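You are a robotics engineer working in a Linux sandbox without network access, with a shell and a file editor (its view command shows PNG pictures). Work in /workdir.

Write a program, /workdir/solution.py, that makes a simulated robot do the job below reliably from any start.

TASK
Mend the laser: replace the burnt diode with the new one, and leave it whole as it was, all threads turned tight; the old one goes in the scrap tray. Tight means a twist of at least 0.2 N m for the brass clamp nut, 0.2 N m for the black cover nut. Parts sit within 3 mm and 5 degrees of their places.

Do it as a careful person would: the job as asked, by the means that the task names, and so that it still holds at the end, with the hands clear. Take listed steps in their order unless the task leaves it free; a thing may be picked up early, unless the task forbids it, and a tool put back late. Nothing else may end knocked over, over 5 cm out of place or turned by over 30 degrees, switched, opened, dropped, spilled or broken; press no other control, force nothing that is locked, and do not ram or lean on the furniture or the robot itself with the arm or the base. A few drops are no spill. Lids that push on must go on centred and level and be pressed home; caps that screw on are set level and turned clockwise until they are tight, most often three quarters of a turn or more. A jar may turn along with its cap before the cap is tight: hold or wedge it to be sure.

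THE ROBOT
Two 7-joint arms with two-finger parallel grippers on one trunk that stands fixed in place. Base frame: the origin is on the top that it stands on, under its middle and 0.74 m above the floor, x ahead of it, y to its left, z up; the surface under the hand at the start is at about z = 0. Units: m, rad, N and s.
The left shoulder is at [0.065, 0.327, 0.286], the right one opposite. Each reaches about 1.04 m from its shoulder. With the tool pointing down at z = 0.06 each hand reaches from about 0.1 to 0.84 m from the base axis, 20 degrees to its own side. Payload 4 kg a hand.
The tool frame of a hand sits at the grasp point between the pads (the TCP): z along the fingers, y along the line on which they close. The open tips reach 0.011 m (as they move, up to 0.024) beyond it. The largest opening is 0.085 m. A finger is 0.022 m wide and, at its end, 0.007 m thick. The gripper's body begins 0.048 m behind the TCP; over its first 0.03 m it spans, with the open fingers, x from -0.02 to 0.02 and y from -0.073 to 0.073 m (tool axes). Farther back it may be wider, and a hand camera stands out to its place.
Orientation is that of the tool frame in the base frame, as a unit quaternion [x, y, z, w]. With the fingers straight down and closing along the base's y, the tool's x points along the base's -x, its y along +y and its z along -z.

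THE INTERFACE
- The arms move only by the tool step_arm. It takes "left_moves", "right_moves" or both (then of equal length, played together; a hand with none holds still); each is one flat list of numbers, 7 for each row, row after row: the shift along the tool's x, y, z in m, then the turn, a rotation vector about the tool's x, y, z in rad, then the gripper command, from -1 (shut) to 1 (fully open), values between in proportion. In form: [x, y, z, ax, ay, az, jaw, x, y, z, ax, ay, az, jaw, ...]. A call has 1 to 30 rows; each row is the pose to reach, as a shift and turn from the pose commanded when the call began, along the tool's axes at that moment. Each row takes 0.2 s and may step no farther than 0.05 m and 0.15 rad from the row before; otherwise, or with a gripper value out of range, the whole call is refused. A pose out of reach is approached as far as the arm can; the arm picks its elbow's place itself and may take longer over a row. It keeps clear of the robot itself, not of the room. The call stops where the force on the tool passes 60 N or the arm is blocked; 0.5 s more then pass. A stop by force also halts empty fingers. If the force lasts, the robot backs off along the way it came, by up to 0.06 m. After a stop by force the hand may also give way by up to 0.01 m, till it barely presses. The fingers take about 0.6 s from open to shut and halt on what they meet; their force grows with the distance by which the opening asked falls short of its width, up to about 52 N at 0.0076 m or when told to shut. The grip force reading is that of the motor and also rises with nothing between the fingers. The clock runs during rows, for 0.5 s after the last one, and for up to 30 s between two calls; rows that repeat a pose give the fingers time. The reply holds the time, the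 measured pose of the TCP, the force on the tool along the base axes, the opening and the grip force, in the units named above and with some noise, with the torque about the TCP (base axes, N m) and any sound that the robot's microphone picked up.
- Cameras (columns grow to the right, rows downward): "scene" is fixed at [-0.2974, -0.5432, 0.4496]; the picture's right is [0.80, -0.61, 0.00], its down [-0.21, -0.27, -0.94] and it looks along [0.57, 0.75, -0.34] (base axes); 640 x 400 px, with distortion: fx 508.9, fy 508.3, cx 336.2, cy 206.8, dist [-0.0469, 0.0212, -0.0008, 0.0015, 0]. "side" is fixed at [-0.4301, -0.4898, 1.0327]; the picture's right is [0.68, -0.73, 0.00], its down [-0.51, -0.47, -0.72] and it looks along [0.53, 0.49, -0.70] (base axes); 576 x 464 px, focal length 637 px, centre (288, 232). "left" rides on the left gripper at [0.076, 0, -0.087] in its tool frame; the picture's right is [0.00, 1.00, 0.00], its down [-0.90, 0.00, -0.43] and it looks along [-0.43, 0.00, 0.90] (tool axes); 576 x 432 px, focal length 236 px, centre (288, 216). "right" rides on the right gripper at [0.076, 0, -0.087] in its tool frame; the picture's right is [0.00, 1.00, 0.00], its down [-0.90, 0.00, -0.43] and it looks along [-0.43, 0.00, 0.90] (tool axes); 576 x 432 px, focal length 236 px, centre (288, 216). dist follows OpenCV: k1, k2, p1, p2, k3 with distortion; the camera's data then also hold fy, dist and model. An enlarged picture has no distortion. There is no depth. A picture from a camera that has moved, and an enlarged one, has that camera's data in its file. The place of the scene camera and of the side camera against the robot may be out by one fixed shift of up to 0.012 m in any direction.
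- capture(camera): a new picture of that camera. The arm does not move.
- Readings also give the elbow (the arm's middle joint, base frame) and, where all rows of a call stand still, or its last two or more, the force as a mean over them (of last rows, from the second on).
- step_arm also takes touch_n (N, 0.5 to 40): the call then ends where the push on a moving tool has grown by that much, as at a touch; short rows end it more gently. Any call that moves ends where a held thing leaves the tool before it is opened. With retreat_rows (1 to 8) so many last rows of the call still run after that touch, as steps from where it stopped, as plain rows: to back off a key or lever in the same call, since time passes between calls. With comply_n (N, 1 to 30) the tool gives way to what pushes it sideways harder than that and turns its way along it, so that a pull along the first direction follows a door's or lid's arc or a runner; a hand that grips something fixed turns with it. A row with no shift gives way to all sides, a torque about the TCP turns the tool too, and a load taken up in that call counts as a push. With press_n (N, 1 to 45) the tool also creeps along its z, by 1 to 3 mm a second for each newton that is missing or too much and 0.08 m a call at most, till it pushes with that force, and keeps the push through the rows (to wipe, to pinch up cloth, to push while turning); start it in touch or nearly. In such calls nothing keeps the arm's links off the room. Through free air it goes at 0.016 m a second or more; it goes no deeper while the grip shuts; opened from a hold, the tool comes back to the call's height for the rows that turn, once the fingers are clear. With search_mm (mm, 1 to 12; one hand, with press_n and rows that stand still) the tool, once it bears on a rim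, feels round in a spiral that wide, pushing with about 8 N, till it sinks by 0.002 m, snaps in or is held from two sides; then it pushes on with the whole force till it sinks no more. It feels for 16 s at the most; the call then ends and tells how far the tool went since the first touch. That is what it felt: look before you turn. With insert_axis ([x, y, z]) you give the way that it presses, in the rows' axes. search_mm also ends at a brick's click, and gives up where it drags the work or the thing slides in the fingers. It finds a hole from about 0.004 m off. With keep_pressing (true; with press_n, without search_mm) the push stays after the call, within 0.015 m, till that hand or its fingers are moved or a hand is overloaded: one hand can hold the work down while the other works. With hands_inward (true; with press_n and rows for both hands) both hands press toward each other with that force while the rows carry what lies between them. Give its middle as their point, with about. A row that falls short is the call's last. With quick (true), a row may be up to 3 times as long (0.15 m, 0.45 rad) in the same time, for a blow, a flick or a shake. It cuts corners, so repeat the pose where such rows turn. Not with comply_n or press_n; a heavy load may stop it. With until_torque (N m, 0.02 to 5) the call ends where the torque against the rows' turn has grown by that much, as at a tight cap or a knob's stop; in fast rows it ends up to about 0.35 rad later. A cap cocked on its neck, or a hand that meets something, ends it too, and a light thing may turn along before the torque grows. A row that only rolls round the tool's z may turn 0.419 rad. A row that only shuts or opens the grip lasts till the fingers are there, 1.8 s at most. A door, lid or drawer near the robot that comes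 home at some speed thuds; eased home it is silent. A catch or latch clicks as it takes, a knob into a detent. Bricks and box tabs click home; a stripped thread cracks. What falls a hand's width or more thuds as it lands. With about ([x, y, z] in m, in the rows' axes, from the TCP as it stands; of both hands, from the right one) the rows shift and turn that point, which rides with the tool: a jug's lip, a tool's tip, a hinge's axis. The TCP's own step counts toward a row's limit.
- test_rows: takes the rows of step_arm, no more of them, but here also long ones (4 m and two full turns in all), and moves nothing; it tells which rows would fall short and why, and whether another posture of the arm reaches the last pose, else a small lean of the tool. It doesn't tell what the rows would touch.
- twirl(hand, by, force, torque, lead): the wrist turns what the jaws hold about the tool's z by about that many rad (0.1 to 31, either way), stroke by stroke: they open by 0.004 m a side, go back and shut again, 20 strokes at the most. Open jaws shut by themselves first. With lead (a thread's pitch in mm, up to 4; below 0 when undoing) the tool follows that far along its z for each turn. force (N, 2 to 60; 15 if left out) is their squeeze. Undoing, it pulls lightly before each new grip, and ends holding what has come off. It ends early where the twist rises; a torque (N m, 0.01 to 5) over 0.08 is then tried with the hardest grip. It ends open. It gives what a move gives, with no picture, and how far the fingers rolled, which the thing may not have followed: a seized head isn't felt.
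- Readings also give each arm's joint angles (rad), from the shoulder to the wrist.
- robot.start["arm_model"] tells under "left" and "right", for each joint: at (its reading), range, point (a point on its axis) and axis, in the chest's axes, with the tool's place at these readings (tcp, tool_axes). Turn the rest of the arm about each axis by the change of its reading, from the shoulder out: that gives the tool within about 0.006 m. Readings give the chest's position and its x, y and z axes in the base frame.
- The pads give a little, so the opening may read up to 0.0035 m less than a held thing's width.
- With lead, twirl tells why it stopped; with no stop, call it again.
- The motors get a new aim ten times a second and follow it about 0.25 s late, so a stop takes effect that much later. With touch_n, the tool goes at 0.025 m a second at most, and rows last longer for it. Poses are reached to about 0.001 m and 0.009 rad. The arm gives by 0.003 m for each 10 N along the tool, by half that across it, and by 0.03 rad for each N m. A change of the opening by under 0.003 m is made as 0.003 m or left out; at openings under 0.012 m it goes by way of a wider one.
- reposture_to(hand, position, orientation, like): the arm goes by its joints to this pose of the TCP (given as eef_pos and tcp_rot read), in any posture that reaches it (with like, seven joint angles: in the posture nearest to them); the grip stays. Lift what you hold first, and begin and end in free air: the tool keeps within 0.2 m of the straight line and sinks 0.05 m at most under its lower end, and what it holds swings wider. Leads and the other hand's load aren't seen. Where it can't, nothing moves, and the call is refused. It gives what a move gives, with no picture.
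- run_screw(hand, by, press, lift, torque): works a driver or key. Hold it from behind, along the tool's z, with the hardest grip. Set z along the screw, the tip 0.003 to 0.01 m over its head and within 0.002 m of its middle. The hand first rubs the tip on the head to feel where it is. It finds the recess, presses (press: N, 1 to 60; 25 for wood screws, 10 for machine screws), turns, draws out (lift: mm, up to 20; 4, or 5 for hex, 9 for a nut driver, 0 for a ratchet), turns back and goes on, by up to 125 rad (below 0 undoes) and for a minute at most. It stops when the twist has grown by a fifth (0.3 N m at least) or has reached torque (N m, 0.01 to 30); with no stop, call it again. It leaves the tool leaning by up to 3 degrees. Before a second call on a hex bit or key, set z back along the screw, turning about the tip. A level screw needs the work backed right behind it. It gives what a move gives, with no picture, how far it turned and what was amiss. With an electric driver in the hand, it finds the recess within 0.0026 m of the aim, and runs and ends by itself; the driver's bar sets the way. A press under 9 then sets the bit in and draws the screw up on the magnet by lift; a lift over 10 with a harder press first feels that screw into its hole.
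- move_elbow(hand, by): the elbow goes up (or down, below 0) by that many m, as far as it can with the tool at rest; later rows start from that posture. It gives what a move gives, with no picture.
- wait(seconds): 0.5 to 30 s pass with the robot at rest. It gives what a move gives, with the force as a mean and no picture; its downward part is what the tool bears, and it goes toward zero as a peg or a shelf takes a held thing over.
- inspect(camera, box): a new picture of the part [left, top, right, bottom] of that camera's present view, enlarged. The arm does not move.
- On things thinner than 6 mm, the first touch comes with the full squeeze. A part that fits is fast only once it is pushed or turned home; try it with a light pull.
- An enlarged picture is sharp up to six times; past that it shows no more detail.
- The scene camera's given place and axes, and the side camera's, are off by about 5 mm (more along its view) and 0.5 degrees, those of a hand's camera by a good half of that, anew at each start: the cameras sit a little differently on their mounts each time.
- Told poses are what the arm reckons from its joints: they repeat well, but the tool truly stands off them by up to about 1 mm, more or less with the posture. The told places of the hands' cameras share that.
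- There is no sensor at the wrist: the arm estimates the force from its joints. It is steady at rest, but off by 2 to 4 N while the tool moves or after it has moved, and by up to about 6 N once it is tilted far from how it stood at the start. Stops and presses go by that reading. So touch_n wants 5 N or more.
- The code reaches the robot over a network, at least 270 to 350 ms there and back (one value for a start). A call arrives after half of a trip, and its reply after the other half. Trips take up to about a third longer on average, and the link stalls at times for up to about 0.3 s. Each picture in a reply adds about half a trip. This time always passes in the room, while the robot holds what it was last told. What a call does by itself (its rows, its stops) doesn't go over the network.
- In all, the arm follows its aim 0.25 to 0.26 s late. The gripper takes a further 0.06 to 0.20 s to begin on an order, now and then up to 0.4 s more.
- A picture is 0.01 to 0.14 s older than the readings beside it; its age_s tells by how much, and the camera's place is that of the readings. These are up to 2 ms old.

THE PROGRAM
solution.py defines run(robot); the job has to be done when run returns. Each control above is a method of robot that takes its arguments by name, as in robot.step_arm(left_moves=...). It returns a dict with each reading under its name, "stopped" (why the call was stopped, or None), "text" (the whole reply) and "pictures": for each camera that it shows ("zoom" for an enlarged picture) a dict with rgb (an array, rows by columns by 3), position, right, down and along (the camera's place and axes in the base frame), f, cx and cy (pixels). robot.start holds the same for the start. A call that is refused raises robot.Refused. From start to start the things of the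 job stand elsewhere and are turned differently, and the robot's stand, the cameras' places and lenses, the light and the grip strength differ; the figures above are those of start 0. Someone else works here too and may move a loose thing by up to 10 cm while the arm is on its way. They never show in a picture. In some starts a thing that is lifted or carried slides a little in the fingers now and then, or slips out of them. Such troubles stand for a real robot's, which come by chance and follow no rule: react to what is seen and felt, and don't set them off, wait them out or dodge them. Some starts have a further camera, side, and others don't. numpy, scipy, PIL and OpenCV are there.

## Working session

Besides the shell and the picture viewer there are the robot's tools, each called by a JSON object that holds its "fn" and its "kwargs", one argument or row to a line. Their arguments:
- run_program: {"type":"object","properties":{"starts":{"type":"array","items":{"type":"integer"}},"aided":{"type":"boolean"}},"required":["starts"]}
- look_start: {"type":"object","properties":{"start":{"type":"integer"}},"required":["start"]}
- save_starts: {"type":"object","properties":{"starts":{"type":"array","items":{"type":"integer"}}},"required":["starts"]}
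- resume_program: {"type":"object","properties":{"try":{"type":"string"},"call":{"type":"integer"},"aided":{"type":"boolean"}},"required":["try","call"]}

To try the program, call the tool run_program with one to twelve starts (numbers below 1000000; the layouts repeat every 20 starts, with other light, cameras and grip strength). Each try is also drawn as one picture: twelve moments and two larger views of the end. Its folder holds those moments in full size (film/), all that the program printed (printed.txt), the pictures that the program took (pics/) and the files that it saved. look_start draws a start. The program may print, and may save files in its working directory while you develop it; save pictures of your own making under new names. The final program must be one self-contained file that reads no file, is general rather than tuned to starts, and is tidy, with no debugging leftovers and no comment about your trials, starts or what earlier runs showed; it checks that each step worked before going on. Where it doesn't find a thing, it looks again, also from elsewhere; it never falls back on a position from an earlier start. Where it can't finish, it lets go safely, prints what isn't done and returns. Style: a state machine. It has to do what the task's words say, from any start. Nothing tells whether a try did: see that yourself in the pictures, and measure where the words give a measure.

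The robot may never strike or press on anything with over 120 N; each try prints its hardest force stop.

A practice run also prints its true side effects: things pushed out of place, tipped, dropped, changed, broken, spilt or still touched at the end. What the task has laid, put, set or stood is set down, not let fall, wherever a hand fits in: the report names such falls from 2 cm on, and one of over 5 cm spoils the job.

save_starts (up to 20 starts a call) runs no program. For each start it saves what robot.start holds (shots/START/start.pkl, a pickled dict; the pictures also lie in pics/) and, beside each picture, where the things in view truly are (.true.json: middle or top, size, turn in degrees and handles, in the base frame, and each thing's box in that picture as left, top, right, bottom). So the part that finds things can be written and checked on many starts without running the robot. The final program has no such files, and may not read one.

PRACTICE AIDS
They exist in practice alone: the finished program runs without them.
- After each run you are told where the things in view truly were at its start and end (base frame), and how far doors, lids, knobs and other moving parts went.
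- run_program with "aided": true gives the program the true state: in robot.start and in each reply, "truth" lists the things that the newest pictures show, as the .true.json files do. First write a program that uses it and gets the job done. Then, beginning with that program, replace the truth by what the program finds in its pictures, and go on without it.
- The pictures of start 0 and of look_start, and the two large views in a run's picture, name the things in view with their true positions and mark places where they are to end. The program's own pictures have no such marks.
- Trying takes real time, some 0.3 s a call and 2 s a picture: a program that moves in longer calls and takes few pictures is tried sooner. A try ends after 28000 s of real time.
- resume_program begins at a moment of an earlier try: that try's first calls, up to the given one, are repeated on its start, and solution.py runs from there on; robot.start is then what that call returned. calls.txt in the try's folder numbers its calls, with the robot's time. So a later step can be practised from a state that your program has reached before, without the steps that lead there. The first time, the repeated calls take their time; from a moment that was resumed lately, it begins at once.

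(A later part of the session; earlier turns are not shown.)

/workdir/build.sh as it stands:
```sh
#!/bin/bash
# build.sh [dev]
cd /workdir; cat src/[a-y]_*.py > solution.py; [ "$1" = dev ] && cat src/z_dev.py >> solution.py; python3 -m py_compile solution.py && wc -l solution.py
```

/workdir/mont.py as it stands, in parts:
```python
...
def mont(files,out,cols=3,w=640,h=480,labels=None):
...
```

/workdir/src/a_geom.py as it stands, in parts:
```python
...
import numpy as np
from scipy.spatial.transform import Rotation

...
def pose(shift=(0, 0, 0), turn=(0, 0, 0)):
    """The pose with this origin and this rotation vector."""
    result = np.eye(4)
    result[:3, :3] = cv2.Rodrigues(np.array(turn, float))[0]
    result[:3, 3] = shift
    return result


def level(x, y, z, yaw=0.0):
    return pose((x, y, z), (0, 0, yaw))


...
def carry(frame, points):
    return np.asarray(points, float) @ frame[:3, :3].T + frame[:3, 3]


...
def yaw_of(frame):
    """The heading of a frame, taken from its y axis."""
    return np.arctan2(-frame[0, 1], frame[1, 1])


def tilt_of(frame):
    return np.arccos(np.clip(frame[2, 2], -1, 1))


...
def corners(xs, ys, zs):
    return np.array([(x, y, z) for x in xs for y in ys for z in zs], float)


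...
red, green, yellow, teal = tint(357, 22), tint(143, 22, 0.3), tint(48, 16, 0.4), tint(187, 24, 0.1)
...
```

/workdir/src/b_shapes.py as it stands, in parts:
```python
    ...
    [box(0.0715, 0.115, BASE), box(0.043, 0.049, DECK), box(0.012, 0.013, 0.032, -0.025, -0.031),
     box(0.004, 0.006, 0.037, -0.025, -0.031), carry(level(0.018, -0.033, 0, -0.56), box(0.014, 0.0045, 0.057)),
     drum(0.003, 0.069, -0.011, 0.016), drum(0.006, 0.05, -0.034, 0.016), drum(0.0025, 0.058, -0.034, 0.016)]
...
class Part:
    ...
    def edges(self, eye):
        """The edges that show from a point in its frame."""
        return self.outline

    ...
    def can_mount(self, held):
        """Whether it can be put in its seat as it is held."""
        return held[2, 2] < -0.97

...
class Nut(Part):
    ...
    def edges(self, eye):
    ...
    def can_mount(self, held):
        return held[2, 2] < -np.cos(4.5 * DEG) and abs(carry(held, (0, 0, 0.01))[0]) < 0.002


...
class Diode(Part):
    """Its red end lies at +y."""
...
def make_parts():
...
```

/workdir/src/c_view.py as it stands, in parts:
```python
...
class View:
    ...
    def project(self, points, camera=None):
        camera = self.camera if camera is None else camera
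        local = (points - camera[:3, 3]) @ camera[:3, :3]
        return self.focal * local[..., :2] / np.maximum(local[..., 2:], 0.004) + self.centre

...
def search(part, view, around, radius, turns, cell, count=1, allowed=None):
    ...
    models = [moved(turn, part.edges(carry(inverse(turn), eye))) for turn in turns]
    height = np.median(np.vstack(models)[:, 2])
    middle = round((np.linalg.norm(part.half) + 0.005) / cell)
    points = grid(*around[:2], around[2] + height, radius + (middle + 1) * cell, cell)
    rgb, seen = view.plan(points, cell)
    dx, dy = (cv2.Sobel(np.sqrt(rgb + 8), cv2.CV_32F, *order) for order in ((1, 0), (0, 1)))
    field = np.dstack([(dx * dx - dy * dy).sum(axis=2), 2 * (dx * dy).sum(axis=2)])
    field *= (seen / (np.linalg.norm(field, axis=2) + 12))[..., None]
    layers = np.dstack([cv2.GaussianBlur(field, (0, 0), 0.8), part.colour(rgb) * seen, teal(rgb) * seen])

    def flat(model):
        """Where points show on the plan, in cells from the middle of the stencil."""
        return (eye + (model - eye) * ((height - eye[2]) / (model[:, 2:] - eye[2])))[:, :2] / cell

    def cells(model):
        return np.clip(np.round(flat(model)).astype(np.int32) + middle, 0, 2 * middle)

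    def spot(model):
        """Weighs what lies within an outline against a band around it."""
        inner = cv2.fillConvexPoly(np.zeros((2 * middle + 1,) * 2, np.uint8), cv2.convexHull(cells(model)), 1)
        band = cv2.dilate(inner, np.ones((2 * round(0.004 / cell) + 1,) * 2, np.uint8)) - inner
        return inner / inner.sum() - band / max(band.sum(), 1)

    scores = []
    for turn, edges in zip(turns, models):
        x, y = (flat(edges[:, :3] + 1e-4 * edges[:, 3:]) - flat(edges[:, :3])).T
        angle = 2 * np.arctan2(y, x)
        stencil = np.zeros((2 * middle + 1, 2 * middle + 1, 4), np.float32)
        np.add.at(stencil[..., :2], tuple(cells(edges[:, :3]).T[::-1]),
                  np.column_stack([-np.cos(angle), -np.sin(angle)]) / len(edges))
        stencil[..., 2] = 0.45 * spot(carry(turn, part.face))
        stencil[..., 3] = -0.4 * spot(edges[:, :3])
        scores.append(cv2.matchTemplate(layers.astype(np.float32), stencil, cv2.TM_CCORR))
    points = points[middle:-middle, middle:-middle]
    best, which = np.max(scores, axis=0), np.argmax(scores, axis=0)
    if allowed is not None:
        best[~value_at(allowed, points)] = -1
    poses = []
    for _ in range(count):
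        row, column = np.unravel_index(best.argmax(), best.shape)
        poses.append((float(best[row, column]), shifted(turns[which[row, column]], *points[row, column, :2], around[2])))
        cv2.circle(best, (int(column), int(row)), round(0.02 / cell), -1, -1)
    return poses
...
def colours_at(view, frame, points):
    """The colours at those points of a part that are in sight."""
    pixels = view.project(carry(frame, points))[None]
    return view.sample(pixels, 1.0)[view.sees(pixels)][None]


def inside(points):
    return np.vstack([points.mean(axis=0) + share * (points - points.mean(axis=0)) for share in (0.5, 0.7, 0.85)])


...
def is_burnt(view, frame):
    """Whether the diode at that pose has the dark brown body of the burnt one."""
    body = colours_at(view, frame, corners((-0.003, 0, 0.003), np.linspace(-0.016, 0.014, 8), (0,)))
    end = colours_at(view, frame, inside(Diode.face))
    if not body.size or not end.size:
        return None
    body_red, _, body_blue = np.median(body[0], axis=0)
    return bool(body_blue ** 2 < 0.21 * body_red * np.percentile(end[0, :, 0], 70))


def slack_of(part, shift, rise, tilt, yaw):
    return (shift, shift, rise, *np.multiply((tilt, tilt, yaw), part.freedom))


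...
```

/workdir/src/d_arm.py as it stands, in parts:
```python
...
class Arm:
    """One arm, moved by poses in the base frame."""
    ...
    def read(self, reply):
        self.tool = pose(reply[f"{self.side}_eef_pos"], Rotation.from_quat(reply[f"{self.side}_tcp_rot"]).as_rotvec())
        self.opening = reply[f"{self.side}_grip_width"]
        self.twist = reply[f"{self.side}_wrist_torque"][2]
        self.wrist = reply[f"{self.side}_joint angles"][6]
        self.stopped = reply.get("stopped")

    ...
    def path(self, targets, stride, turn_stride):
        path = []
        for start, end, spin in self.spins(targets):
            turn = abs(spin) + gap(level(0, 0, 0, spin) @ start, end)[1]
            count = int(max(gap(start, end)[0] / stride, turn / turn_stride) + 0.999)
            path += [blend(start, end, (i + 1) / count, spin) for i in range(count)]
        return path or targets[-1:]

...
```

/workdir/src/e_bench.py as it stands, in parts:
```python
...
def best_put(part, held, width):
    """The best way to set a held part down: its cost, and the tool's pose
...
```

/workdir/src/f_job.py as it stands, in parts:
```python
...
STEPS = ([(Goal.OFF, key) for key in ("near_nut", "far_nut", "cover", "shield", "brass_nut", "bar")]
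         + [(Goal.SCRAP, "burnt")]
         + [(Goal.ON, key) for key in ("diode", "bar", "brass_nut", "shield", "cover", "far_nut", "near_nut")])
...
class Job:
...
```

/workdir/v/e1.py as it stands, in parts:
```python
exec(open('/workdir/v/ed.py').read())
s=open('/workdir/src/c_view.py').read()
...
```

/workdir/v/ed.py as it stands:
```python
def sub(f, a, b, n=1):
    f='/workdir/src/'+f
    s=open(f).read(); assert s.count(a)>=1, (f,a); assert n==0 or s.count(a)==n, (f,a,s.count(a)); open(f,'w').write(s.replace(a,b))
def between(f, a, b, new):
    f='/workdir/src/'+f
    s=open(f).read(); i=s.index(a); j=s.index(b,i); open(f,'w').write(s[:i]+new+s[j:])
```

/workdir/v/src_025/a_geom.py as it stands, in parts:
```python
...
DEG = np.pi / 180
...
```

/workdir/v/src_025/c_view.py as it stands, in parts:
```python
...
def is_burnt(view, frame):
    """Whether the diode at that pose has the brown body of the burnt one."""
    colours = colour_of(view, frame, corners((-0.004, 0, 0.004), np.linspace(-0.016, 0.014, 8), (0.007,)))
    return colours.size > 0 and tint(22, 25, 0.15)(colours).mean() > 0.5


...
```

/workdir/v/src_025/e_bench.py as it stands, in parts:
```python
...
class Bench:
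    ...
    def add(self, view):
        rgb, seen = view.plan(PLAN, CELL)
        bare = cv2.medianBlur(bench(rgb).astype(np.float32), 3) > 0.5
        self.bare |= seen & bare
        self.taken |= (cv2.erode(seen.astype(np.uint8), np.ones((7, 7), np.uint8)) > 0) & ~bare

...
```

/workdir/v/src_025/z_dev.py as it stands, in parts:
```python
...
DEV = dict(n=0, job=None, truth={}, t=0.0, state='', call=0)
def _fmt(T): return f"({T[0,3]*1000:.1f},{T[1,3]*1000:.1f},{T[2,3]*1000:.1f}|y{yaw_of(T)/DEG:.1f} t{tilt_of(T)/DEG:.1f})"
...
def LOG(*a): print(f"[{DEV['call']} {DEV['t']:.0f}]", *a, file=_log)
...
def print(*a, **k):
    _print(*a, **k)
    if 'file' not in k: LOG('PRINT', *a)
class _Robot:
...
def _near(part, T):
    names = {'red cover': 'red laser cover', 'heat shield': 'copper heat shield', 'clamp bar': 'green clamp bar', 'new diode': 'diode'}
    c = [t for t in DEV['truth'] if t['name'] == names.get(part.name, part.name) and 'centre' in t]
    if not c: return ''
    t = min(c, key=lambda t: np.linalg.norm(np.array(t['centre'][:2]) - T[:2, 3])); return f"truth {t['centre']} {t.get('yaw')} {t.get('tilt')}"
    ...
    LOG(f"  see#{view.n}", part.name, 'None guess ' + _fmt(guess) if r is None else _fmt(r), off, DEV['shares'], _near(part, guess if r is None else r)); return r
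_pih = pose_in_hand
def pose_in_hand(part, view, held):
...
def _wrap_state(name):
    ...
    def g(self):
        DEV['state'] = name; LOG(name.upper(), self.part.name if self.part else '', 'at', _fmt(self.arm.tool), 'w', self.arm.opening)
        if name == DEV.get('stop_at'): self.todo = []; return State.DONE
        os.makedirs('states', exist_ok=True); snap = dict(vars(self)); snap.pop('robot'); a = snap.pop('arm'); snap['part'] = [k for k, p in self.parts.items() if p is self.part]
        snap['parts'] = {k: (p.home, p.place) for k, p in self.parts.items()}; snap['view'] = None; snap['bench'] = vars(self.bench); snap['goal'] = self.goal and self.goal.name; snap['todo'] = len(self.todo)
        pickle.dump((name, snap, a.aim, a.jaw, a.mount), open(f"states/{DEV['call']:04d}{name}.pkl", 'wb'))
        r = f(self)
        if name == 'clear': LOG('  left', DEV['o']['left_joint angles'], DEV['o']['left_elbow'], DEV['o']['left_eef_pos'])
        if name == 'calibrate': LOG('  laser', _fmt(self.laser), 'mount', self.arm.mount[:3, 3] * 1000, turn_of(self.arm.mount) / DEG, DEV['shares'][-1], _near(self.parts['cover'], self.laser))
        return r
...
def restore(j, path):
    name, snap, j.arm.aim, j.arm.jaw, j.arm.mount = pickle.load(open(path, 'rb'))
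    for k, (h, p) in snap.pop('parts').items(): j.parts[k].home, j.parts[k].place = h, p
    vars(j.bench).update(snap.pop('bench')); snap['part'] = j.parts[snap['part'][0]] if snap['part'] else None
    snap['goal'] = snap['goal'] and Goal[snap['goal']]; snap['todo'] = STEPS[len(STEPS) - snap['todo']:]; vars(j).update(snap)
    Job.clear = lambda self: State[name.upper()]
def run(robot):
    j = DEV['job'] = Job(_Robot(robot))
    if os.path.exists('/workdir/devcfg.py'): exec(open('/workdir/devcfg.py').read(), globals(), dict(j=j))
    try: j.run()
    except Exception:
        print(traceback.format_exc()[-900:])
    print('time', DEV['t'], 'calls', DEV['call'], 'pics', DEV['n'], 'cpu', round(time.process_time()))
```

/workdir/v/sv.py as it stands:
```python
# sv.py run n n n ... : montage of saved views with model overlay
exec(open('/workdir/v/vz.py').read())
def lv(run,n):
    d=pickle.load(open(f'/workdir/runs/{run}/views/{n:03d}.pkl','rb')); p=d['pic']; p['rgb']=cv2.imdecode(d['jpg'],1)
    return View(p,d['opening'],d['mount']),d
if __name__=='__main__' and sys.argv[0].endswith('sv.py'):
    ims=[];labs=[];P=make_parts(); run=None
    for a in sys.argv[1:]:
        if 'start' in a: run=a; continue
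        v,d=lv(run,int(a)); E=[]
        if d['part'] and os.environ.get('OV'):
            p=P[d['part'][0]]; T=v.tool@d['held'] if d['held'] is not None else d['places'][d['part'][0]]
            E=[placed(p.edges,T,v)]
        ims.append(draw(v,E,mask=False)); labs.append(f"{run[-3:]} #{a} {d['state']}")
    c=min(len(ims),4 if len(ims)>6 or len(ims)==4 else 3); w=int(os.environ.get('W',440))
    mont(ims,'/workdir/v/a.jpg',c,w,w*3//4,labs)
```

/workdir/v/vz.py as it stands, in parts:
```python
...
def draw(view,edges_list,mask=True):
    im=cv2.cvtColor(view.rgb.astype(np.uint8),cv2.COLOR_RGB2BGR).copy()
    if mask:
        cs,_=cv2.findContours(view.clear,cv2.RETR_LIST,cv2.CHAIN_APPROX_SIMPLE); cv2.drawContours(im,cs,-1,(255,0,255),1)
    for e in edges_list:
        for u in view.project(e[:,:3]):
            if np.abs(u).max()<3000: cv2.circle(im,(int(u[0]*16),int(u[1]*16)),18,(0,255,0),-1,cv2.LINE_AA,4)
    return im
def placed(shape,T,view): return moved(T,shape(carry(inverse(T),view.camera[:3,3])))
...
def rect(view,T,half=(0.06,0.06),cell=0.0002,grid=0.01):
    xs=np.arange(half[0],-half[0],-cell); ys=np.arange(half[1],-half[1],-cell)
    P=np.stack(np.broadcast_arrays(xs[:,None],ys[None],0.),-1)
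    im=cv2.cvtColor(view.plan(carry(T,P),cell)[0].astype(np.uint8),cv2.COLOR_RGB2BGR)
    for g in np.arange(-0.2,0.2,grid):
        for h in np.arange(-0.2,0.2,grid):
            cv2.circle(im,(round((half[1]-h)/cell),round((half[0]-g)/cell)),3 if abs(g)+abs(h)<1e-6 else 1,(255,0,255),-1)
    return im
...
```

```bash
cd /workdir; cat > /tmp/e.py <<'EOF'
exec(open('/workdir/v/ed.py').read())
f='z_dev.py'
between(f,"_pih = pose_in_hand","_pih = pose_in_hand",'''_locate = locate
def locate(part, views, around, *a, **k):
    DEV['shares'] = []; t = time.process_time(); r = _locate(part, views, around, *a, **k)
    LOG(f"  locate#{[v.n for v in views]}", part.name, f'None {around * 1000}' if r is None else _fmt(r) + f' up {r[2,:3].round(2)} mid {(carry(r, part.middle)*1000).round(1)}', 'max', max(DEV['shares'] or [0]), f'{time.process_time()-t:.1f}s', _near(part, pose(around) if r is None else r)); return r
_cg = Job.choose_grip
def choose_grip(self):
    t = time.process_time(); g = _cg(self); p = self.part
    LOG('  grip', _fmt(g.tool), f'lean {np.arcsin(g.tool[2,0])/DEG:.0f} w {g.width} o {g.opening:.4f} mountable {p.can_mount(g.held)} put {best_put(p, g.held, g.width)[0]:.2f} {time.process_time()-t:.1f}s'); return g
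Job.choose_grip = choose_grip
_sd = Job.set_down
def set_down(self, frame):
    r = _sd(self, frame); LOG('  set_down', _fmt(frame), r, 'sure', self.sure, 'tool', _fmt(self.arm.tool), 'place', _fmt(self.part.place), 'q', DEV['o']['right_joint angles']); return r
Job.set_down = set_down
_stw = Arm.steady_twist
def steady_twist(self):
    r = _stw(self); LOG(f"  steady {r:.3f}"); return r
Arm.steady_twist = steady_twist
_tt = Job.turn_tight
def turn_tight(self, grip):
    r = _tt(self, grip); LOG(f"  TURN_TIGHT {r:.3f}"); return r
Job.turn_tight = turn_tight
''')
sub(f,"snap['view'] = None; snap['bench']","snap['views'] = []; snap['grip'] = self.grip and tuple(self.grip); snap['bench']")
sub(f,"snap['todo'] = STEPS[len(STEPS) - snap['todo']:]; vars(j).update(snap)","snap['todo'] = STEPS[len(STEPS) - snap['todo']:]; snap['grip'] = snap['grip'] and Grip(*snap['grip']); vars(j).update(snap)")
sub(f,"    if os.path.exists('/workdir/devcfg.py'): exec(open('/workdir/devcfg.py').read(), globals(), dict(j=j))","    if os.path.exists('/workdir/devcfg.py'): exec(open('/workdir/devcfg.py').read(), globals())")
sub(f,"    j = DEV['job'] = Job(_Robot(robot))","    global j\n    j = DEV['job'] = Job(_Robot(robot))")
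EOF
python3 /tmp/e.py; ./build.sh dev; ls runs | tail -30; ls runs/025_start0 | head; cat v/layouts.py | head -30
```

```text
1806 solution.py
020_start1
020_start10
020_start11
020_start2
020_start3
020_start4
020_start5
020_start6
020_start7
020_start8
020_start9
021_start0
022_start7
023_start0
023_start3
023_start4
023_start8
024_start3
025_start1
025_start10
025_start11
025_start12
025_start13
025_start14
025_start2
025_start3
025_start5
025_start6
025_start7
025_start9
import json,glob,cv2,numpy as np
ims=[]
for s in range(20):
    T={}
    for f in glob.glob(f'/workdir/shots/{s}/**/*.true.json',recursive=True):
        d=json.load(open(f))
        d=d if isinstance(d,list) else d.get('things',d)
        for t in d: T[t['name']+(str(t.get('centre')) if 'nut' in t['name'] else '')]=t
    if s==0: print(T)
    im=np.full((340,400,3),255,np.uint8); S=360
    def P(x,y): return (int(230-y*S),int(300-x*S))
    for g in np.arange(-0.5,0.9,0.1):
        cv2.line(im,P(g,-1),P(g,1),(235,235,235)); cv2.line(im,P(-1,g),P(1,g),(235,235,235))
    for c in ((0.06,0.33),(0.06,-0.33)): cv2.circle(im,P(*c),int(0.048*S),(100,100,100),2)
    cv2.circle(im,P(0.06,-0.33),int(0.28*S),(200,200,100),1); cv2.circle(im,P(0,0),int(0.05*S),(0,0,0),2)
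    for n,t in T.items():
        c=t.get('centre') or t.get('top'); 
        if c is None or c[0]>1 or abs(c[1])>0.8: continue
        sz=t['size']; a=np.radians(t.get('yaw_deg',t.get('turn',t.get('yaw',0))))
        R=np.array([[np.cos(a),-np.sin(a)],[np.sin(a),np.cos(a)]])
        pts=[P(*(c[:2]+R@np.array([i*sz[0]/2,j*sz[1]/2]))) for i,j in((1,1),(1,-1),(-1,-1),(-1,1))]
        col={'scrap tray':(0,180,220),'diode':(255,0,0),'red laser cover':(0,0,255)}.get(n,(90,90,90))
        cv2.polylines(im,[np.array(pts)],True,col,1)
        if n=='diode': cv2.circle(im,P(*(c[:2]-R[:,0]*0.022)),3,(0,0,255),-1)
    cv2.putText(im,str(s),(5,20),0,0.7,(0,0,0),2); cv2.rectangle(im,(0,0),(399,339),(0,0,0))
    ims.append(im)
cv2.imwrite('/workdir/v/a.png',np.vstack([np.hstack(ims[i:i+5]) for i in range(0,20,5)]))ls: cannot access 'runs/025_start0': No such file or directory
```

```bash
cd /workdir; cat > v/t8.py <<'EOF'
exec(open('/workdir/v/sv.py').read())
import time
P=make_parts()
for run,ns in (('023_start0',(17,25,26)),('023_start4',(14,17)),('025_start10',(37,41,42)),('025_start14',(75,77)),('025_start1',(42,)),('025_start5',(40,))):
    for n in ns:
        v,d=lv(run,n); print(run,n,d['state'],d['part'],'f',round(v.focal),[ (t['name'],t.get('centre'),t.get('tilt')) for t in d['truth'] if ('nut' in t['name'] and 'nut' in d['part'][0]) or ('diode' in t['name'] and 'nut' not in d['part'][0])])
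EOF
python3 v/t8.py; python3 v/sv.py 023_start0 17 25 26 023_start4 14 17 025_start10 37 41 42 025_start14 75 77 025_start1 42 025_start5 40
```

```text
023_start0 17 find ['far_nut'] f 952 [('black cover nut', [0.225, 0.153, 0.116], 90), ('black cover nut', [0.315, -0.255, 0.008], 0)]
023_start0 25 find ['far_nut'] f 1403 [('black cover nut', [0.225, 0.153, 0.116], 90), ('black cover nut', [0.315, -0.255, 0.008], 0)]
023_start0 26 grasp ['far_nut'] f 1134 [('black cover nut', [0.225, 0.153, 0.116], 90), ('black cover nut', [0.315, -0.255, 0.008], 0)]
023_start4 14 check ['near_nut'] f 1011 [('black cover nut', [0.16, 0.238, 0.11], 0), ('black cover nut', [0.441, -0.244, 0.013], 90)]
023_start4 17 find ['near_nut'] f 1418 [('black cover nut', [0.16, 0.238, 0.11], 0), ('black cover nut', [0.441, -0.244, 0.013], 90)]
025_start10 37 find ['burnt'] f 903 [('diode', [0.378, -0.024, 0.008], 0), ('burnt diode', [0.256, 0.128, 0.038], 76), ('diode keeper', [0.35, -0.115, 0.01], 0)]
025_start10 41 find ['burnt'] f 1403 [('diode', [0.378, -0.024, 0.008], 0), ('burnt diode', [0.256, 0.128, 0.038], 76), ('diode keeper', [0.35, -0.115, 0.01], 0)]
025_start10 42 grasp ['burnt'] f 878 [('diode', [0.378, -0.024, 0.008], 0), ('burnt diode', [0.256, 0.128, 0.038], 76), ('diode keeper', [0.35, -0.115, 0.01], 0)]
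025_start14 75 find ['near_nut'] f 1418 [('black cover nut', [0.26, 0.188, 0.11], 0), ('black cover nut', [0.275, -0.01, 0.008], 0)]
025_start14 77 find ['near_nut'] f 1272 [('black cover nut', [0.26, 0.188, 0.11], 0), ('black cover nut', [0.275, -0.01, 0.008], 0)]
025_start1 42 find ['diode'] f 1418 [('diode', [0.348, 0.021, 0.008], 0), ('burnt diode', [0.262, -0.194, 0.012], 37), ('diode keeper', [0.3, -0.065, 0.01], 0)]
025_start5 40 find ['diode'] f 1016 [('diode', [0.229, -0.14, 0.008], 0), ('diode keeper', [0.35, -0.115, 0.01], 0)]
```

View /workdir/v/a.jpg

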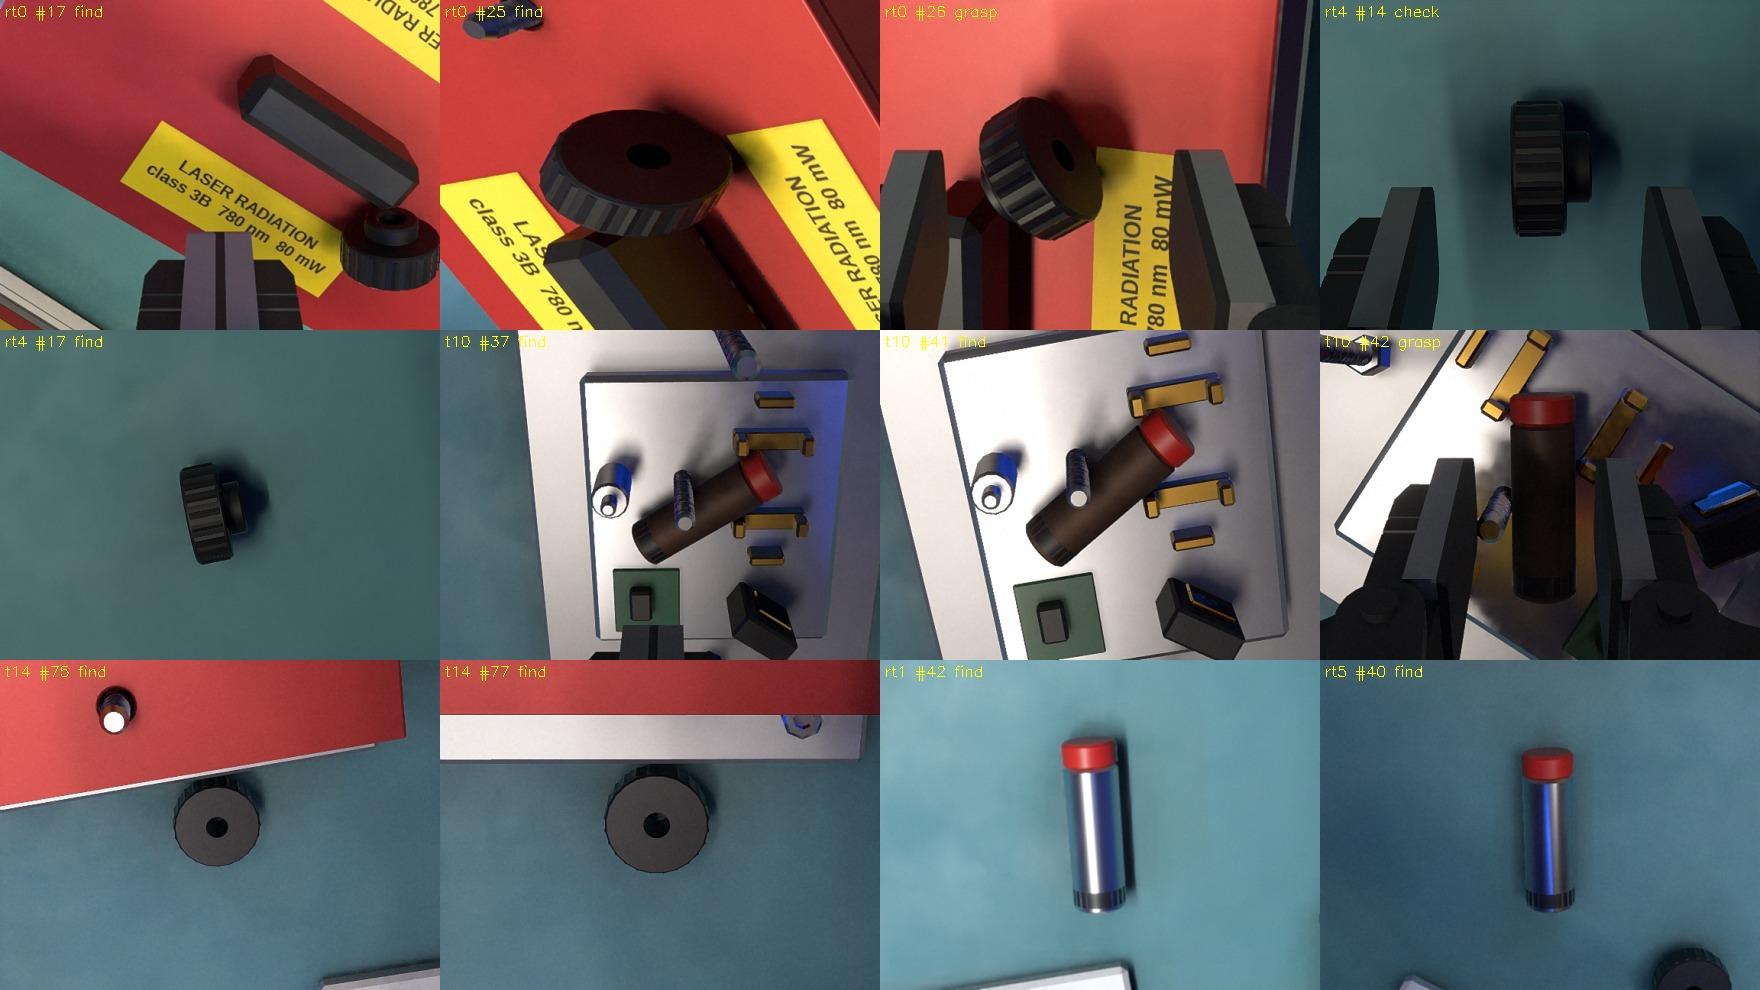

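```bash
cd /workdir; cat > v/t8.py <<'EOF'
exec(open('/workdir/v/sv.py').read())
import time
P=make_parts()
def F(T): return None if T is None else f"({T[0,3]*1000:.1f},{T[1,3]*1000:.1f},{T[2,3]*1000:.1f}|y{yaw_of(T)/DEG:.1f} t{tilt_of(T)/DEG:.1f})"
ims=[];labs=[]
for run,ns,at in (('023_start0',(25,),(0.225,0.153,0.116)),('023_start0',(17,25),(0.225,0.153,0.116)),('023_start0',(25,26),(0.225,0.153,0.116)),('023_start4',(14,17),(0.441,-0.244,0.013)),('023_start4',(17,),(0.441,-0.244,0.013)),
    ('025_start10',(37,),(0.256,0.128,0.038)),('025_start10',(41,42),(0.256,0.128,0.038)),('025_start14',(75,77),(0.275,-0.01,0.008)),('025_start1',(42,),(0.348,0.021,0.008)),('025_start5',(40,),(0.229,-0.14,0.008))):
    V=[lv(run,n) for n in ns]; d=V[0][1]; V=[v for v,_ in V]; p=P[d['part'][0]]
    t=time.time(); r=locate(p,V,np.array(at)+(0.004,-0.003,0.002),0.015)
    print(run,ns,F(r),None if r is None else (carry(r,p.middle)*1000).round(1),'place',F(d['places'][d['part'][0]]),round(time.time()-t,1), r is not None and isinstance(p,Diode) and [is_burnt(v,r) for v in V])
    v=V[-1]; E=[] if r is None else [placed(p.edges,r,v)]
    if run=='025_start10':
        im=draw(v,E,False)
        for b in LASER_BLOCKS:
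            B=carry(d['laser'],b); B=B[B[:,2]>B[:,2].max()-1e-4]; cv2.polylines(im,[cv2.convexHull(np.clip(v.project(B),-5000,5000).astype(np.int32))],True,(255,255,0),1)
        ims.append(im)
    else: ims.append(draw(v,E,False))
    labs.append(run[-3:]+str(ns))
mont(ims,'/workdir/v/a.jpg',4,480,360,labs)
EOF
python3 v/t8.py
```

```text
023_start0 (25,) (219.0,148.5,116.8|y37.2 t91.2) [225.  153.  116.6] place (454.0,148.9,-1.7|y-0.0 t0.0) 10.5 False
023_start0 (17, 25) (219.1,148.5,116.7|y37.4 t90.7) [225.1 153.1 116.6] place (229.7,100.3,108.9|y124.6 t0.0) 21.7 False
023_start0 (25, 26) (219.0,148.6,116.7|y36.7 t90.8) [225.  153.1 116.6] place (454.0,148.9,-1.7|y-0.0 t0.0) 21.6 False
023_start4 (14, 17) (449.6,-242.8,13.7|y-178.3 t89.8) [ 442.1 -243.    13.7] place (440.3,-244.8,-5.7|y0.1 t0.1) 21.0 False
023_start4 (17,) (449.9,-241.1,22.0|y-178.6 t88.7) [ 442.4 -241.3   22.2] place (440.3,-244.8,-5.7|y0.1 t0.1) 10.2 False
025_start10 (37,) (256.7,127.7,36.5|y-55.1 t8.4) [256.7 127.7  36.5] place (242.1,134.6,42.0|y-0.9 t0.0) 22.5 [False]
025_start10 (41, 42) (256.7,127.1,35.7|y-56.8 t4.3) [256.7 127.1  35.7] place (242.1,134.6,42.0|y-0.9 t0.0) 45.0 [True, True]
025_start14 (75, 77) (275.3,-9.7,1.1|y0.0 t0.9) [275.4  -9.8   8.6] place (264.4,31.1,0.0|y-8.9 t0.0) 16.2 False
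025_start1 (42,) (349.8,20.9,8.8|y-1.6 t0.9) [349.8  20.9   8.8] place (351.2,19.7,1.2|y-7.2 t2.8) 19.0 [False]
025_start5 (40,) (229.0,-140.1,7.6|y122.9 t0.4) [ 229.  -140.1    7.6] place (229.9,-143.2,3.8|y121.3 t2.2) 19.8 [False]
```

View /workdir/v/a.jpg

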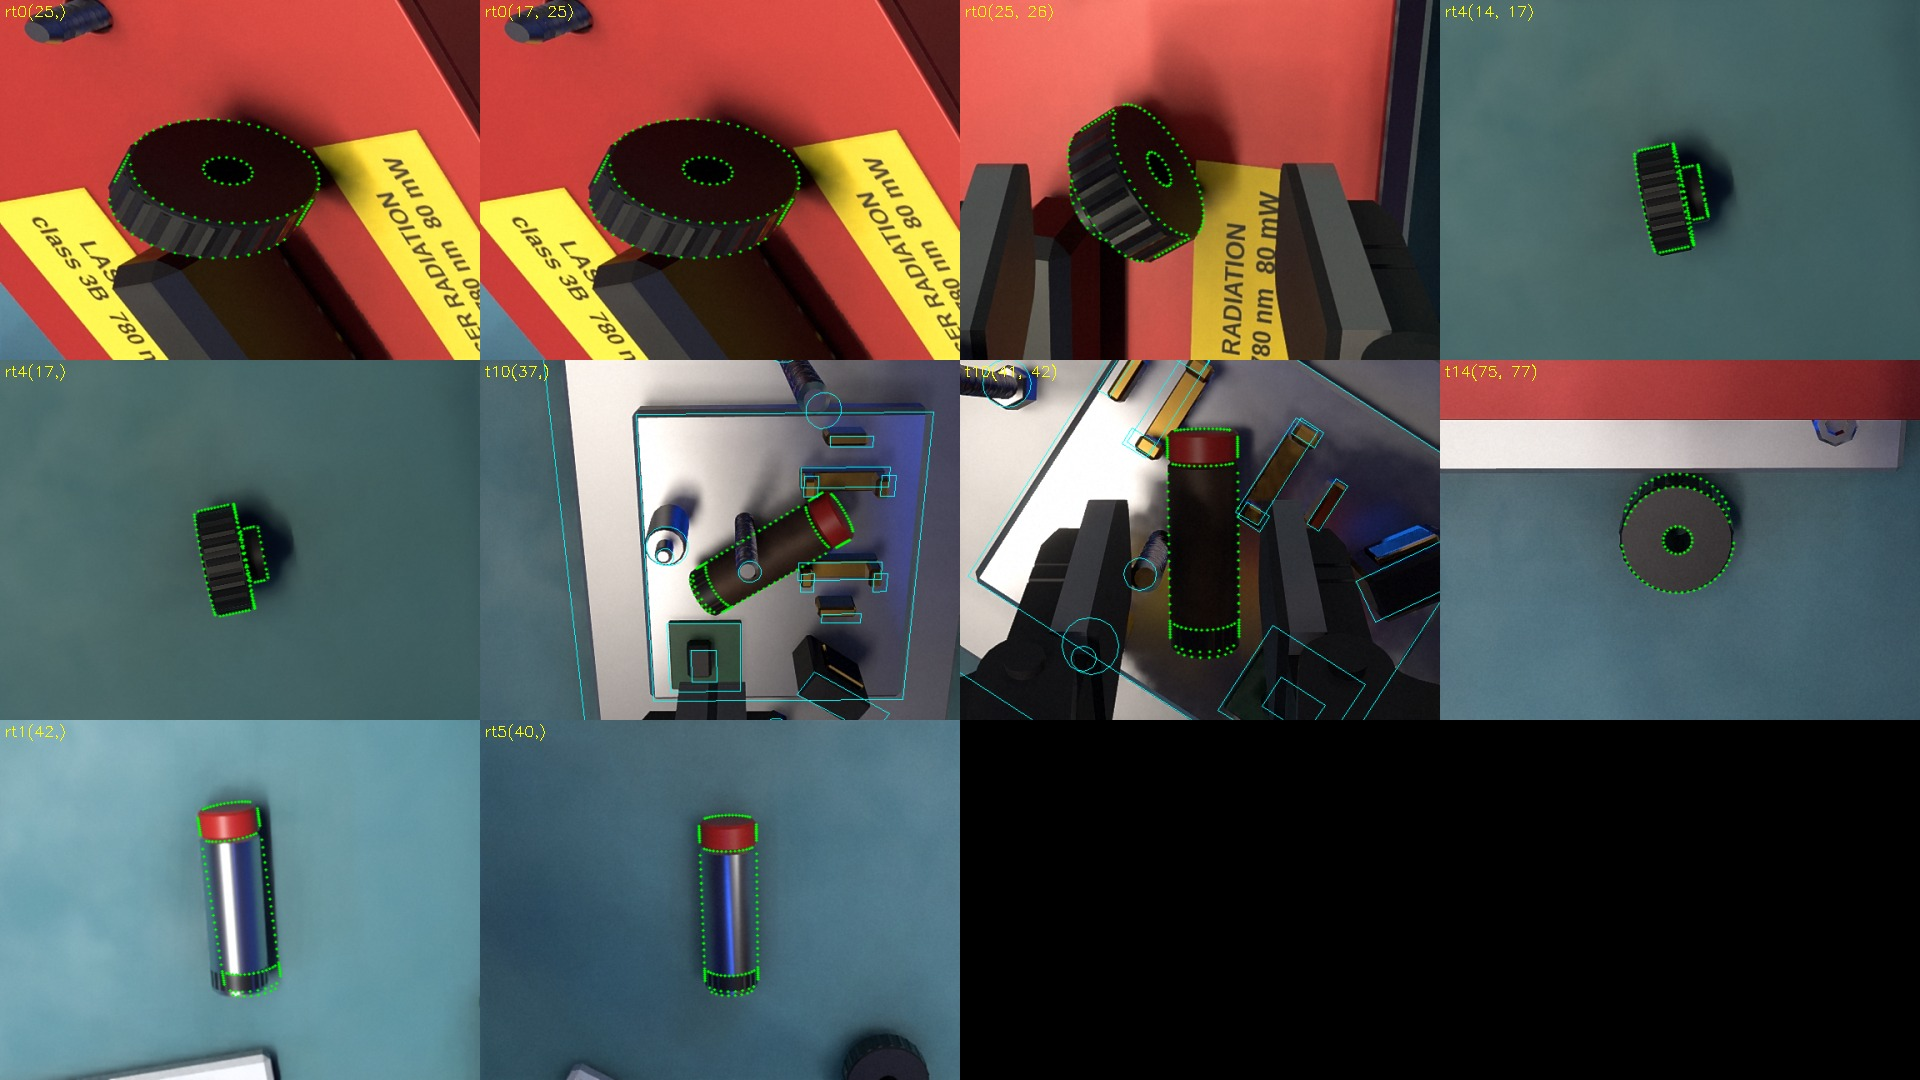

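```bash
cd /workdir; cat > v/t9.py <<'EOF'
exec(open('/workdir/v/sv.py').read())
import cProfile,pstats
P=make_parts()
v,d=lv('025_start10',41); p=P['burnt']
cProfile.run("locate(p,[v],np.array((0.256,0.128,0.038)),0.015)",'/tmp/prof'); pstats.Stats('/tmp/prof').sort_stats('tottime').print_stats(6)
v,d=lv('023_start0',25); p=P['far_nut']
cProfile.run("locate(p,[v],np.array((0.225,0.153,0.116)),0.015)",'/tmp/prof'); pstats.Stats('/tmp/prof').sort_stats('tottime').print_stats(6)
EOF
python3 v/t9.py | grep -v "^$" | cut -c1-150
cat > v/t10.py <<'EOF'
exec(open('/workdir/v/sv.py').read())
import re
for run in sorted(glob.glob('runs/02[345]_start*')):
    log=open(run+'/log.txt').read(); out={'burnt diode':[], 'new diode':[]}
    for m in re.finditer(r'see#(\d+) (burnt diode|new diode) \((\S+),(\S+),(\S+)\|y(\S+) t(\S+)\)',log):
        v,d=lv(run[5:],int(m.group(1))); o=np.array(m.groups()[2:],float); T=level(*o[:3]/1000,o[3]*DEG)
        body = colours_at(v, T, corners((-0.003, 0, 0.003), np.linspace(-0.016, 0.014, 8), (0,))); end = colours_at(v, T, inside(Diode.face))
        if not body.size or not end.size: continue
        b=np.median(body[0],axis=0); e=np.percentile(end[0,:,0],70)
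        out[m.group(2)].append(f"{b[2]**2/b[0]/e:.2f}/{b[2]/b[0]:.2f}/{b[0]/e:.2f}")
    print(run[5:],'B',*out['burnt diode'][:5],'\n      N',*out['new diode'][:5])
EOF
python3 v/t10.py
```

```text
Sun Dec 27 16:22:34 2026    /tmp/prof
         498716 function calls in 26.643 seconds
   Ordered by: internal time
   List reduced from 193 to 6 due to restriction <6>
   ncalls  tottime  percall  cumtime  percall filename:lineno(function)
      651   23.040    0.035   23.040    0.035 {matchTemplate}
        7    0.345    0.049   26.022    3.717 /workdir/src/c_view.py:130(search)
     1302    0.213    0.000    0.837    0.001 /workdir/src/c_view.py:152(spot)
     4284    0.207    0.000    0.400    0.000 /workdir/src/a_geom.py:122(circle)
     3255    0.162    0.000    0.162    0.000 /workdir/src/c_view.py:145(flat)
     4284    0.160    0.000    0.589    0.000 /workdir/src/a_geom.py:108(line)
Sun Dec 27 16:22:45 2026    /tmp/prof
         225769 function calls in 11.258 seconds
   Ordered by: internal time
   List reduced from 199 to 6 due to restriction <6>
   ncalls  tottime  percall  cumtime  percall filename:lineno(function)
      277    9.260    0.033    9.260    0.033 {matchTemplate}
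      340    0.248    0.001    0.768    0.002 /workdir/src/b_shapes.py:104(edges)
        7    0.141    0.020   10.684    1.526 /workdir/src/c_view.py:130(search)
     2814    0.135    0.000    0.262    0.000 /workdir/src/a_geom.py:122(circle)
     2144    0.112    0.000    0.112    0.000 {method 'reduce' of 'numpy.ufunc' objects}
     1380    0.073    0.000    0.073    0.000 {Rodrigues}
023_start0 B 0.19/0.66/0.45 0.09/0.60/0.26 0.14/0.64/0.35 
      N 0.63/1.39/0.33 0.82/1.11/0.68 0.64/1.94/0.17 0.26/0.92/0.31
023_start3 B 
      N 0.43/1.08/0.37
023_start4 B 
      N 1.09/1.49/0.49
023_start8 B 0.16/0.65/0.38 0.12/0.69/0.26 0.11/0.75/0.19 
      N 0.88/1.32/0.51 0.61/1.26/0.38 0.93/1.39/0.48 0.93/1.02/0.89 0.78/1.23/0.52
024_start3 B 
      N
025_start1 B 0.24/0.74/0.45 0.13/0.73/0.25 0.14/0.67/0.32 
      N 1.59/1.64/0.59 0.94/1.08/0.80 1.09/2.61/0.16 0.37/1.01/0.37
025_start10 B 0.19/0.64/0.46 0.09/0.59/0.26 1.35/1.62/0.52 0.18/0.62/0.46 0.05/0.55/0.16 
      N 1.17/1.84/0.35
025_start11 B 0.25/0.74/0.46 0.14/0.77/0.24 0.18/0.76/0.31 
      N 0.65/1.25/0.42 1.15/1.08/0.99 0.66/1.66/0.24 0.55/1.32/0.31
025_start12 B 0.15/0.60/0.41 0.09/0.58/0.27 0.07/0.57/0.22 
      N 1.79/1.68/0.63 0.82/1.06/0.73 0.51/1.32/0.30 0.34/1.03/0.33
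025_start13 B 0.17/0.64/0.41 0.09/0.60/0.25 0.12/0.62/0.30 
      N 2.22/3.15/0.22 0.72/1.02/0.69 0.79/1.51/0.35 0.51/1.24/0.33
025_start14 B 0.18/0.64/0.44 0.08/0.59/0.23 0.14/0.70/0.28 
      N 1.29/2.01/0.32 0.83/1.74/0.27 0.42/1.26/0.27 0.33/1.05/0.30
025_start2 B 0.18/0.63/0.47 0.07/0.59/0.21 0.12/0.67/0.26 
      N 1.38/2.21/0.28 1.04/0.93/1.20 1.24/0.92/1.49 0.97/0.93/1.11 0.91/1.03/0.85
025_start3 B 0.16/0.60/0.44 0.08/0.56/0.25 0.11/0.75/0.20 
      N 0.43/1.07/0.37 0.85/1.16/0.63 0.53/1.49/0.24 0.29/0.91/0.35
025_start5 B 0.21/0.70/0.43 0.12/0.65/0.27 0.17/0.72/0.33 
      N 1.16/1.01/1.14 0.89/1.33/0.50 0.60/1.51/0.26 0.36/1.06/0.33
025_start6 B 0.18/0.64/0.44 0.12/0.63/0.29 0.11/0.68/0.25 
      N 0.93/1.02/0.90 0.66/1.05/0.60 0.51/1.28/0.31 0.37/1.03/0.35 0.67/0.99/0.69
025_start7 B 0.18/0.62/0.47 0.08/0.57/0.25 0.14/0.64/0.34 
      N 1.57/1.70/0.55 0.63/0.99/0.64 0.39/0.95/0.43 0.28/0.88/0.36 0.62/1.06/0.55
025_start9 B 0.15/0.57/0.46 0.07/0.53/0.25 0.10/0.58/0.29 
      N 1.93/1.96/0.50 0.79/1.23/0.52 0.35/0.88/0.45 0.29/0.91/0.35
```

```bash
cd /workdir; cat > /tmp/t.py <<'EOF'
import numpy as np, cv2, time
from scipy import fft
for N,M in ((170,110),(480,35),(300,60),(200,40)):
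    L=np.random.rand(N,N,4).astype(np.float32); S=np.random.rand(M,M,4).astype(np.float32)
    t=time.process_time()
    for _ in range(10): a=cv2.matchTemplate(L,S,cv2.TM_CCORR)
    t1=time.process_time()
    Ls=[np.ascontiguousarray(L[...,i]) for i in range(4)]
    for _ in range(10): b=sum(cv2.matchTemplate(Ls[i],np.ascontiguousarray(S[...,i]),cv2.TM_CCORR) for i in range(4))
    t2=time.process_time()
    n=fft.next_fast_len(N,True); F=fft.rfft2(np.array(Ls),(n,n)); S2=np.ascontiguousarray(S.transpose(2,0,1))
    for _ in range(10): c=fft.irfft2((F*fft.rfft2(S2,(n,n)).conj()).sum(0),(n,n))[:N-M+1,:N-M+1]
    t3=time.process_time()
    print(N,M,round((t1-t)*100,1),round((t2-t1)*100,1),round((t3-t2)*100,1),np.abs(a-b).max(),np.abs(a-c).max())
EOF
python3 /tmp/t.py
```

```text
170 110 42.5 43.5 3.4 0.0 0.005859375
480 35 399.5 27.7 23.6 0.00048828125 0.0008544922
300 60 81.2 13.2 9.4 0.0007324219 0.001953125
200 40 48.2 5.2 4.4 0.00048828125 0.00048828125
```

```bash
cd /workdir; cat > /tmp/e.py <<'EOF'
exec(open('/workdir/v/ed.py').read())
sub('a_geom.py',"from scipy.spatial.transform","from scipy import fft\nfrom scipy.spatial.transform")
f='c_view.py'
sub(f,"""    layers = np.dstack([cv2.GaussianBlur(field, (0, 0), 0.8), part.colour(rgb) * seen, teal(rgb) * seen])
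""","""    layers = np.dstack([cv2.GaussianBlur(field, (0, 0), 0.8), part.colour(rgb) * seen, teal(rgb) * seen])
    size = (fft.next_fast_len(len(points), True),) * 2
    spectra = fft.rfft2(layers.transpose(2, 0, 1).astype(np.float32), size)
    points = points[middle:-middle, middle:-middle]
""")
between(f,"        stencil = np.zeros((2 * middle + 1, 2 * middle + 1, 4)","    best, which =","""        stencil = np.zeros((4, 2 * middle + 1, 2 * middle + 1), np.float32)
        for layer, wave in enumerate((np.cos, np.sin)):
            np.add.at(stencil[layer], tuple(cells(edges[:, :3]).T[::-1]), -wave(angle) / len(edges))
        stencil[2] = 0.45 * spot(carry(turn, part.face))
        stencil[3] = -0.4 * spot(edges[:, :3])
        scores.append(fft.irfft2((spectra * fft.rfft2(stencil, size).conj()).sum(axis=0), size)[:len(points), :len(points)])
""")
between(f,"    end = colours_at(view, frame, inside(Diode.face))","def slack_of","""    if not body.size:
        return None
    body_red, _, body_blue = np.median(body[0], axis=0)
    return bool(body_blue < 0.83 * body_red)


""")
sub(f,"has the dark brown body","has the brown body")
EOF
python3 /tmp/e.py; python3 v/t8.py; cat > v/t11.py <<'EOF'
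exec(open('/workdir/v/sv.py').read())
ims=[];labs=[]
for run,n in (('025_start10',37),('025_start10',41),('025_start10',42)):
    v,d=lv(run,n)
    for z in (0.03,0.05):
        ims.append(rect(v,d['laser']@pose((0.01,-0.02,z)),(0.035,0.035),0.00015,0.01)); labs.append(f'{n} {z}')
mont(ims,'/workdir/v/a.jpg',6,320,320,labs)
EOF
python3 v/t11.py
```

```text
023_start0 (25,) (219.0,148.5,116.8|y37.2 t91.2) [225.  153.  116.6] place (454.0,148.9,-1.7|y-0.0 t0.0) 2.3 False
023_start0 (17, 25) (219.1,148.5,116.7|y37.4 t90.7) [225.1 153.1 116.6] place (229.7,100.3,108.9|y124.6 t0.0) 5.5 False
023_start0 (25, 26) (219.0,148.6,116.7|y36.7 t90.8) [225.  153.1 116.6] place (454.0,148.9,-1.7|y-0.0 t0.0) 6.0 False
023_start4 (14, 17) (449.6,-242.8,13.7|y-178.3 t89.8) [ 442.1 -243.    13.7] place (440.3,-244.8,-5.7|y0.1 t0.1) 4.9 False
023_start4 (17,) (449.9,-241.1,22.0|y-178.6 t88.7) [ 442.4 -241.3   22.2] place (440.3,-244.8,-5.7|y0.1 t0.1) 2.2 False
025_start10 (37,) (256.7,127.7,36.5|y-55.1 t8.4) [256.7 127.7  36.5] place (242.1,134.6,42.0|y-0.9 t0.0) 4.4 [True]
025_start10 (41, 42) (256.7,127.1,35.7|y-56.8 t4.3) [256.7 127.1  35.7] place (242.1,134.6,42.0|y-0.9 t0.0) 10.6 [True, True]
025_start14 (75, 77) (275.3,-9.7,1.1|y0.0 t0.9) [275.4  -9.8   8.6] place (264.4,31.1,0.0|y-8.9 t0.0) 5.7 False
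025_start1 (42,) (349.8,20.9,8.8|y-1.6 t0.9) [349.8  20.9   8.8] place (351.2,19.7,1.2|y-7.2 t2.8) 4.2 [False]
025_start5 (40,) (229.0,-140.1,7.6|y122.9 t0.4) [ 229.  -140.1    7.6] place (229.9,-143.2,3.8|y121.3 t2.2) 4.3 [False]
```

View /workdir/v/a.jpg

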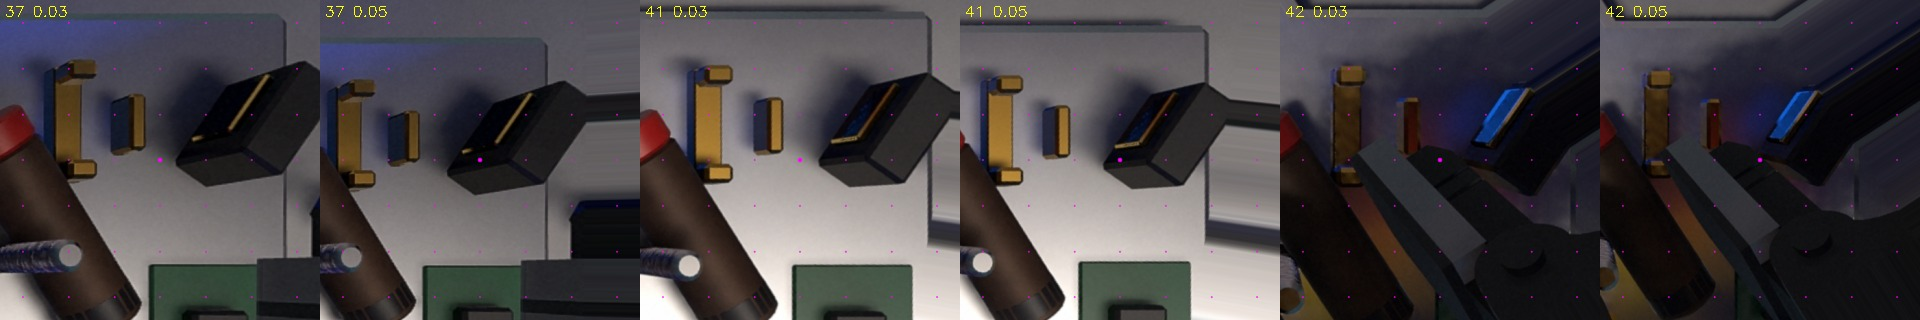

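```bash
cd /workdir; cat > /tmp/e.py <<'EOF'
exec(open('/workdir/v/ed.py').read())
sub('b_shapes.py',"carry(level(0.018, -0.033, 0, -0.56), box(0.014, 0.0045, 0.057))","carry(level(0.017, -0.033, 0, -0.5), box(0.014, 0.006, 0.055))")
EOF
python3 /tmp/e.py; ./build.sh dev
```

```text
1808 solution.py
```

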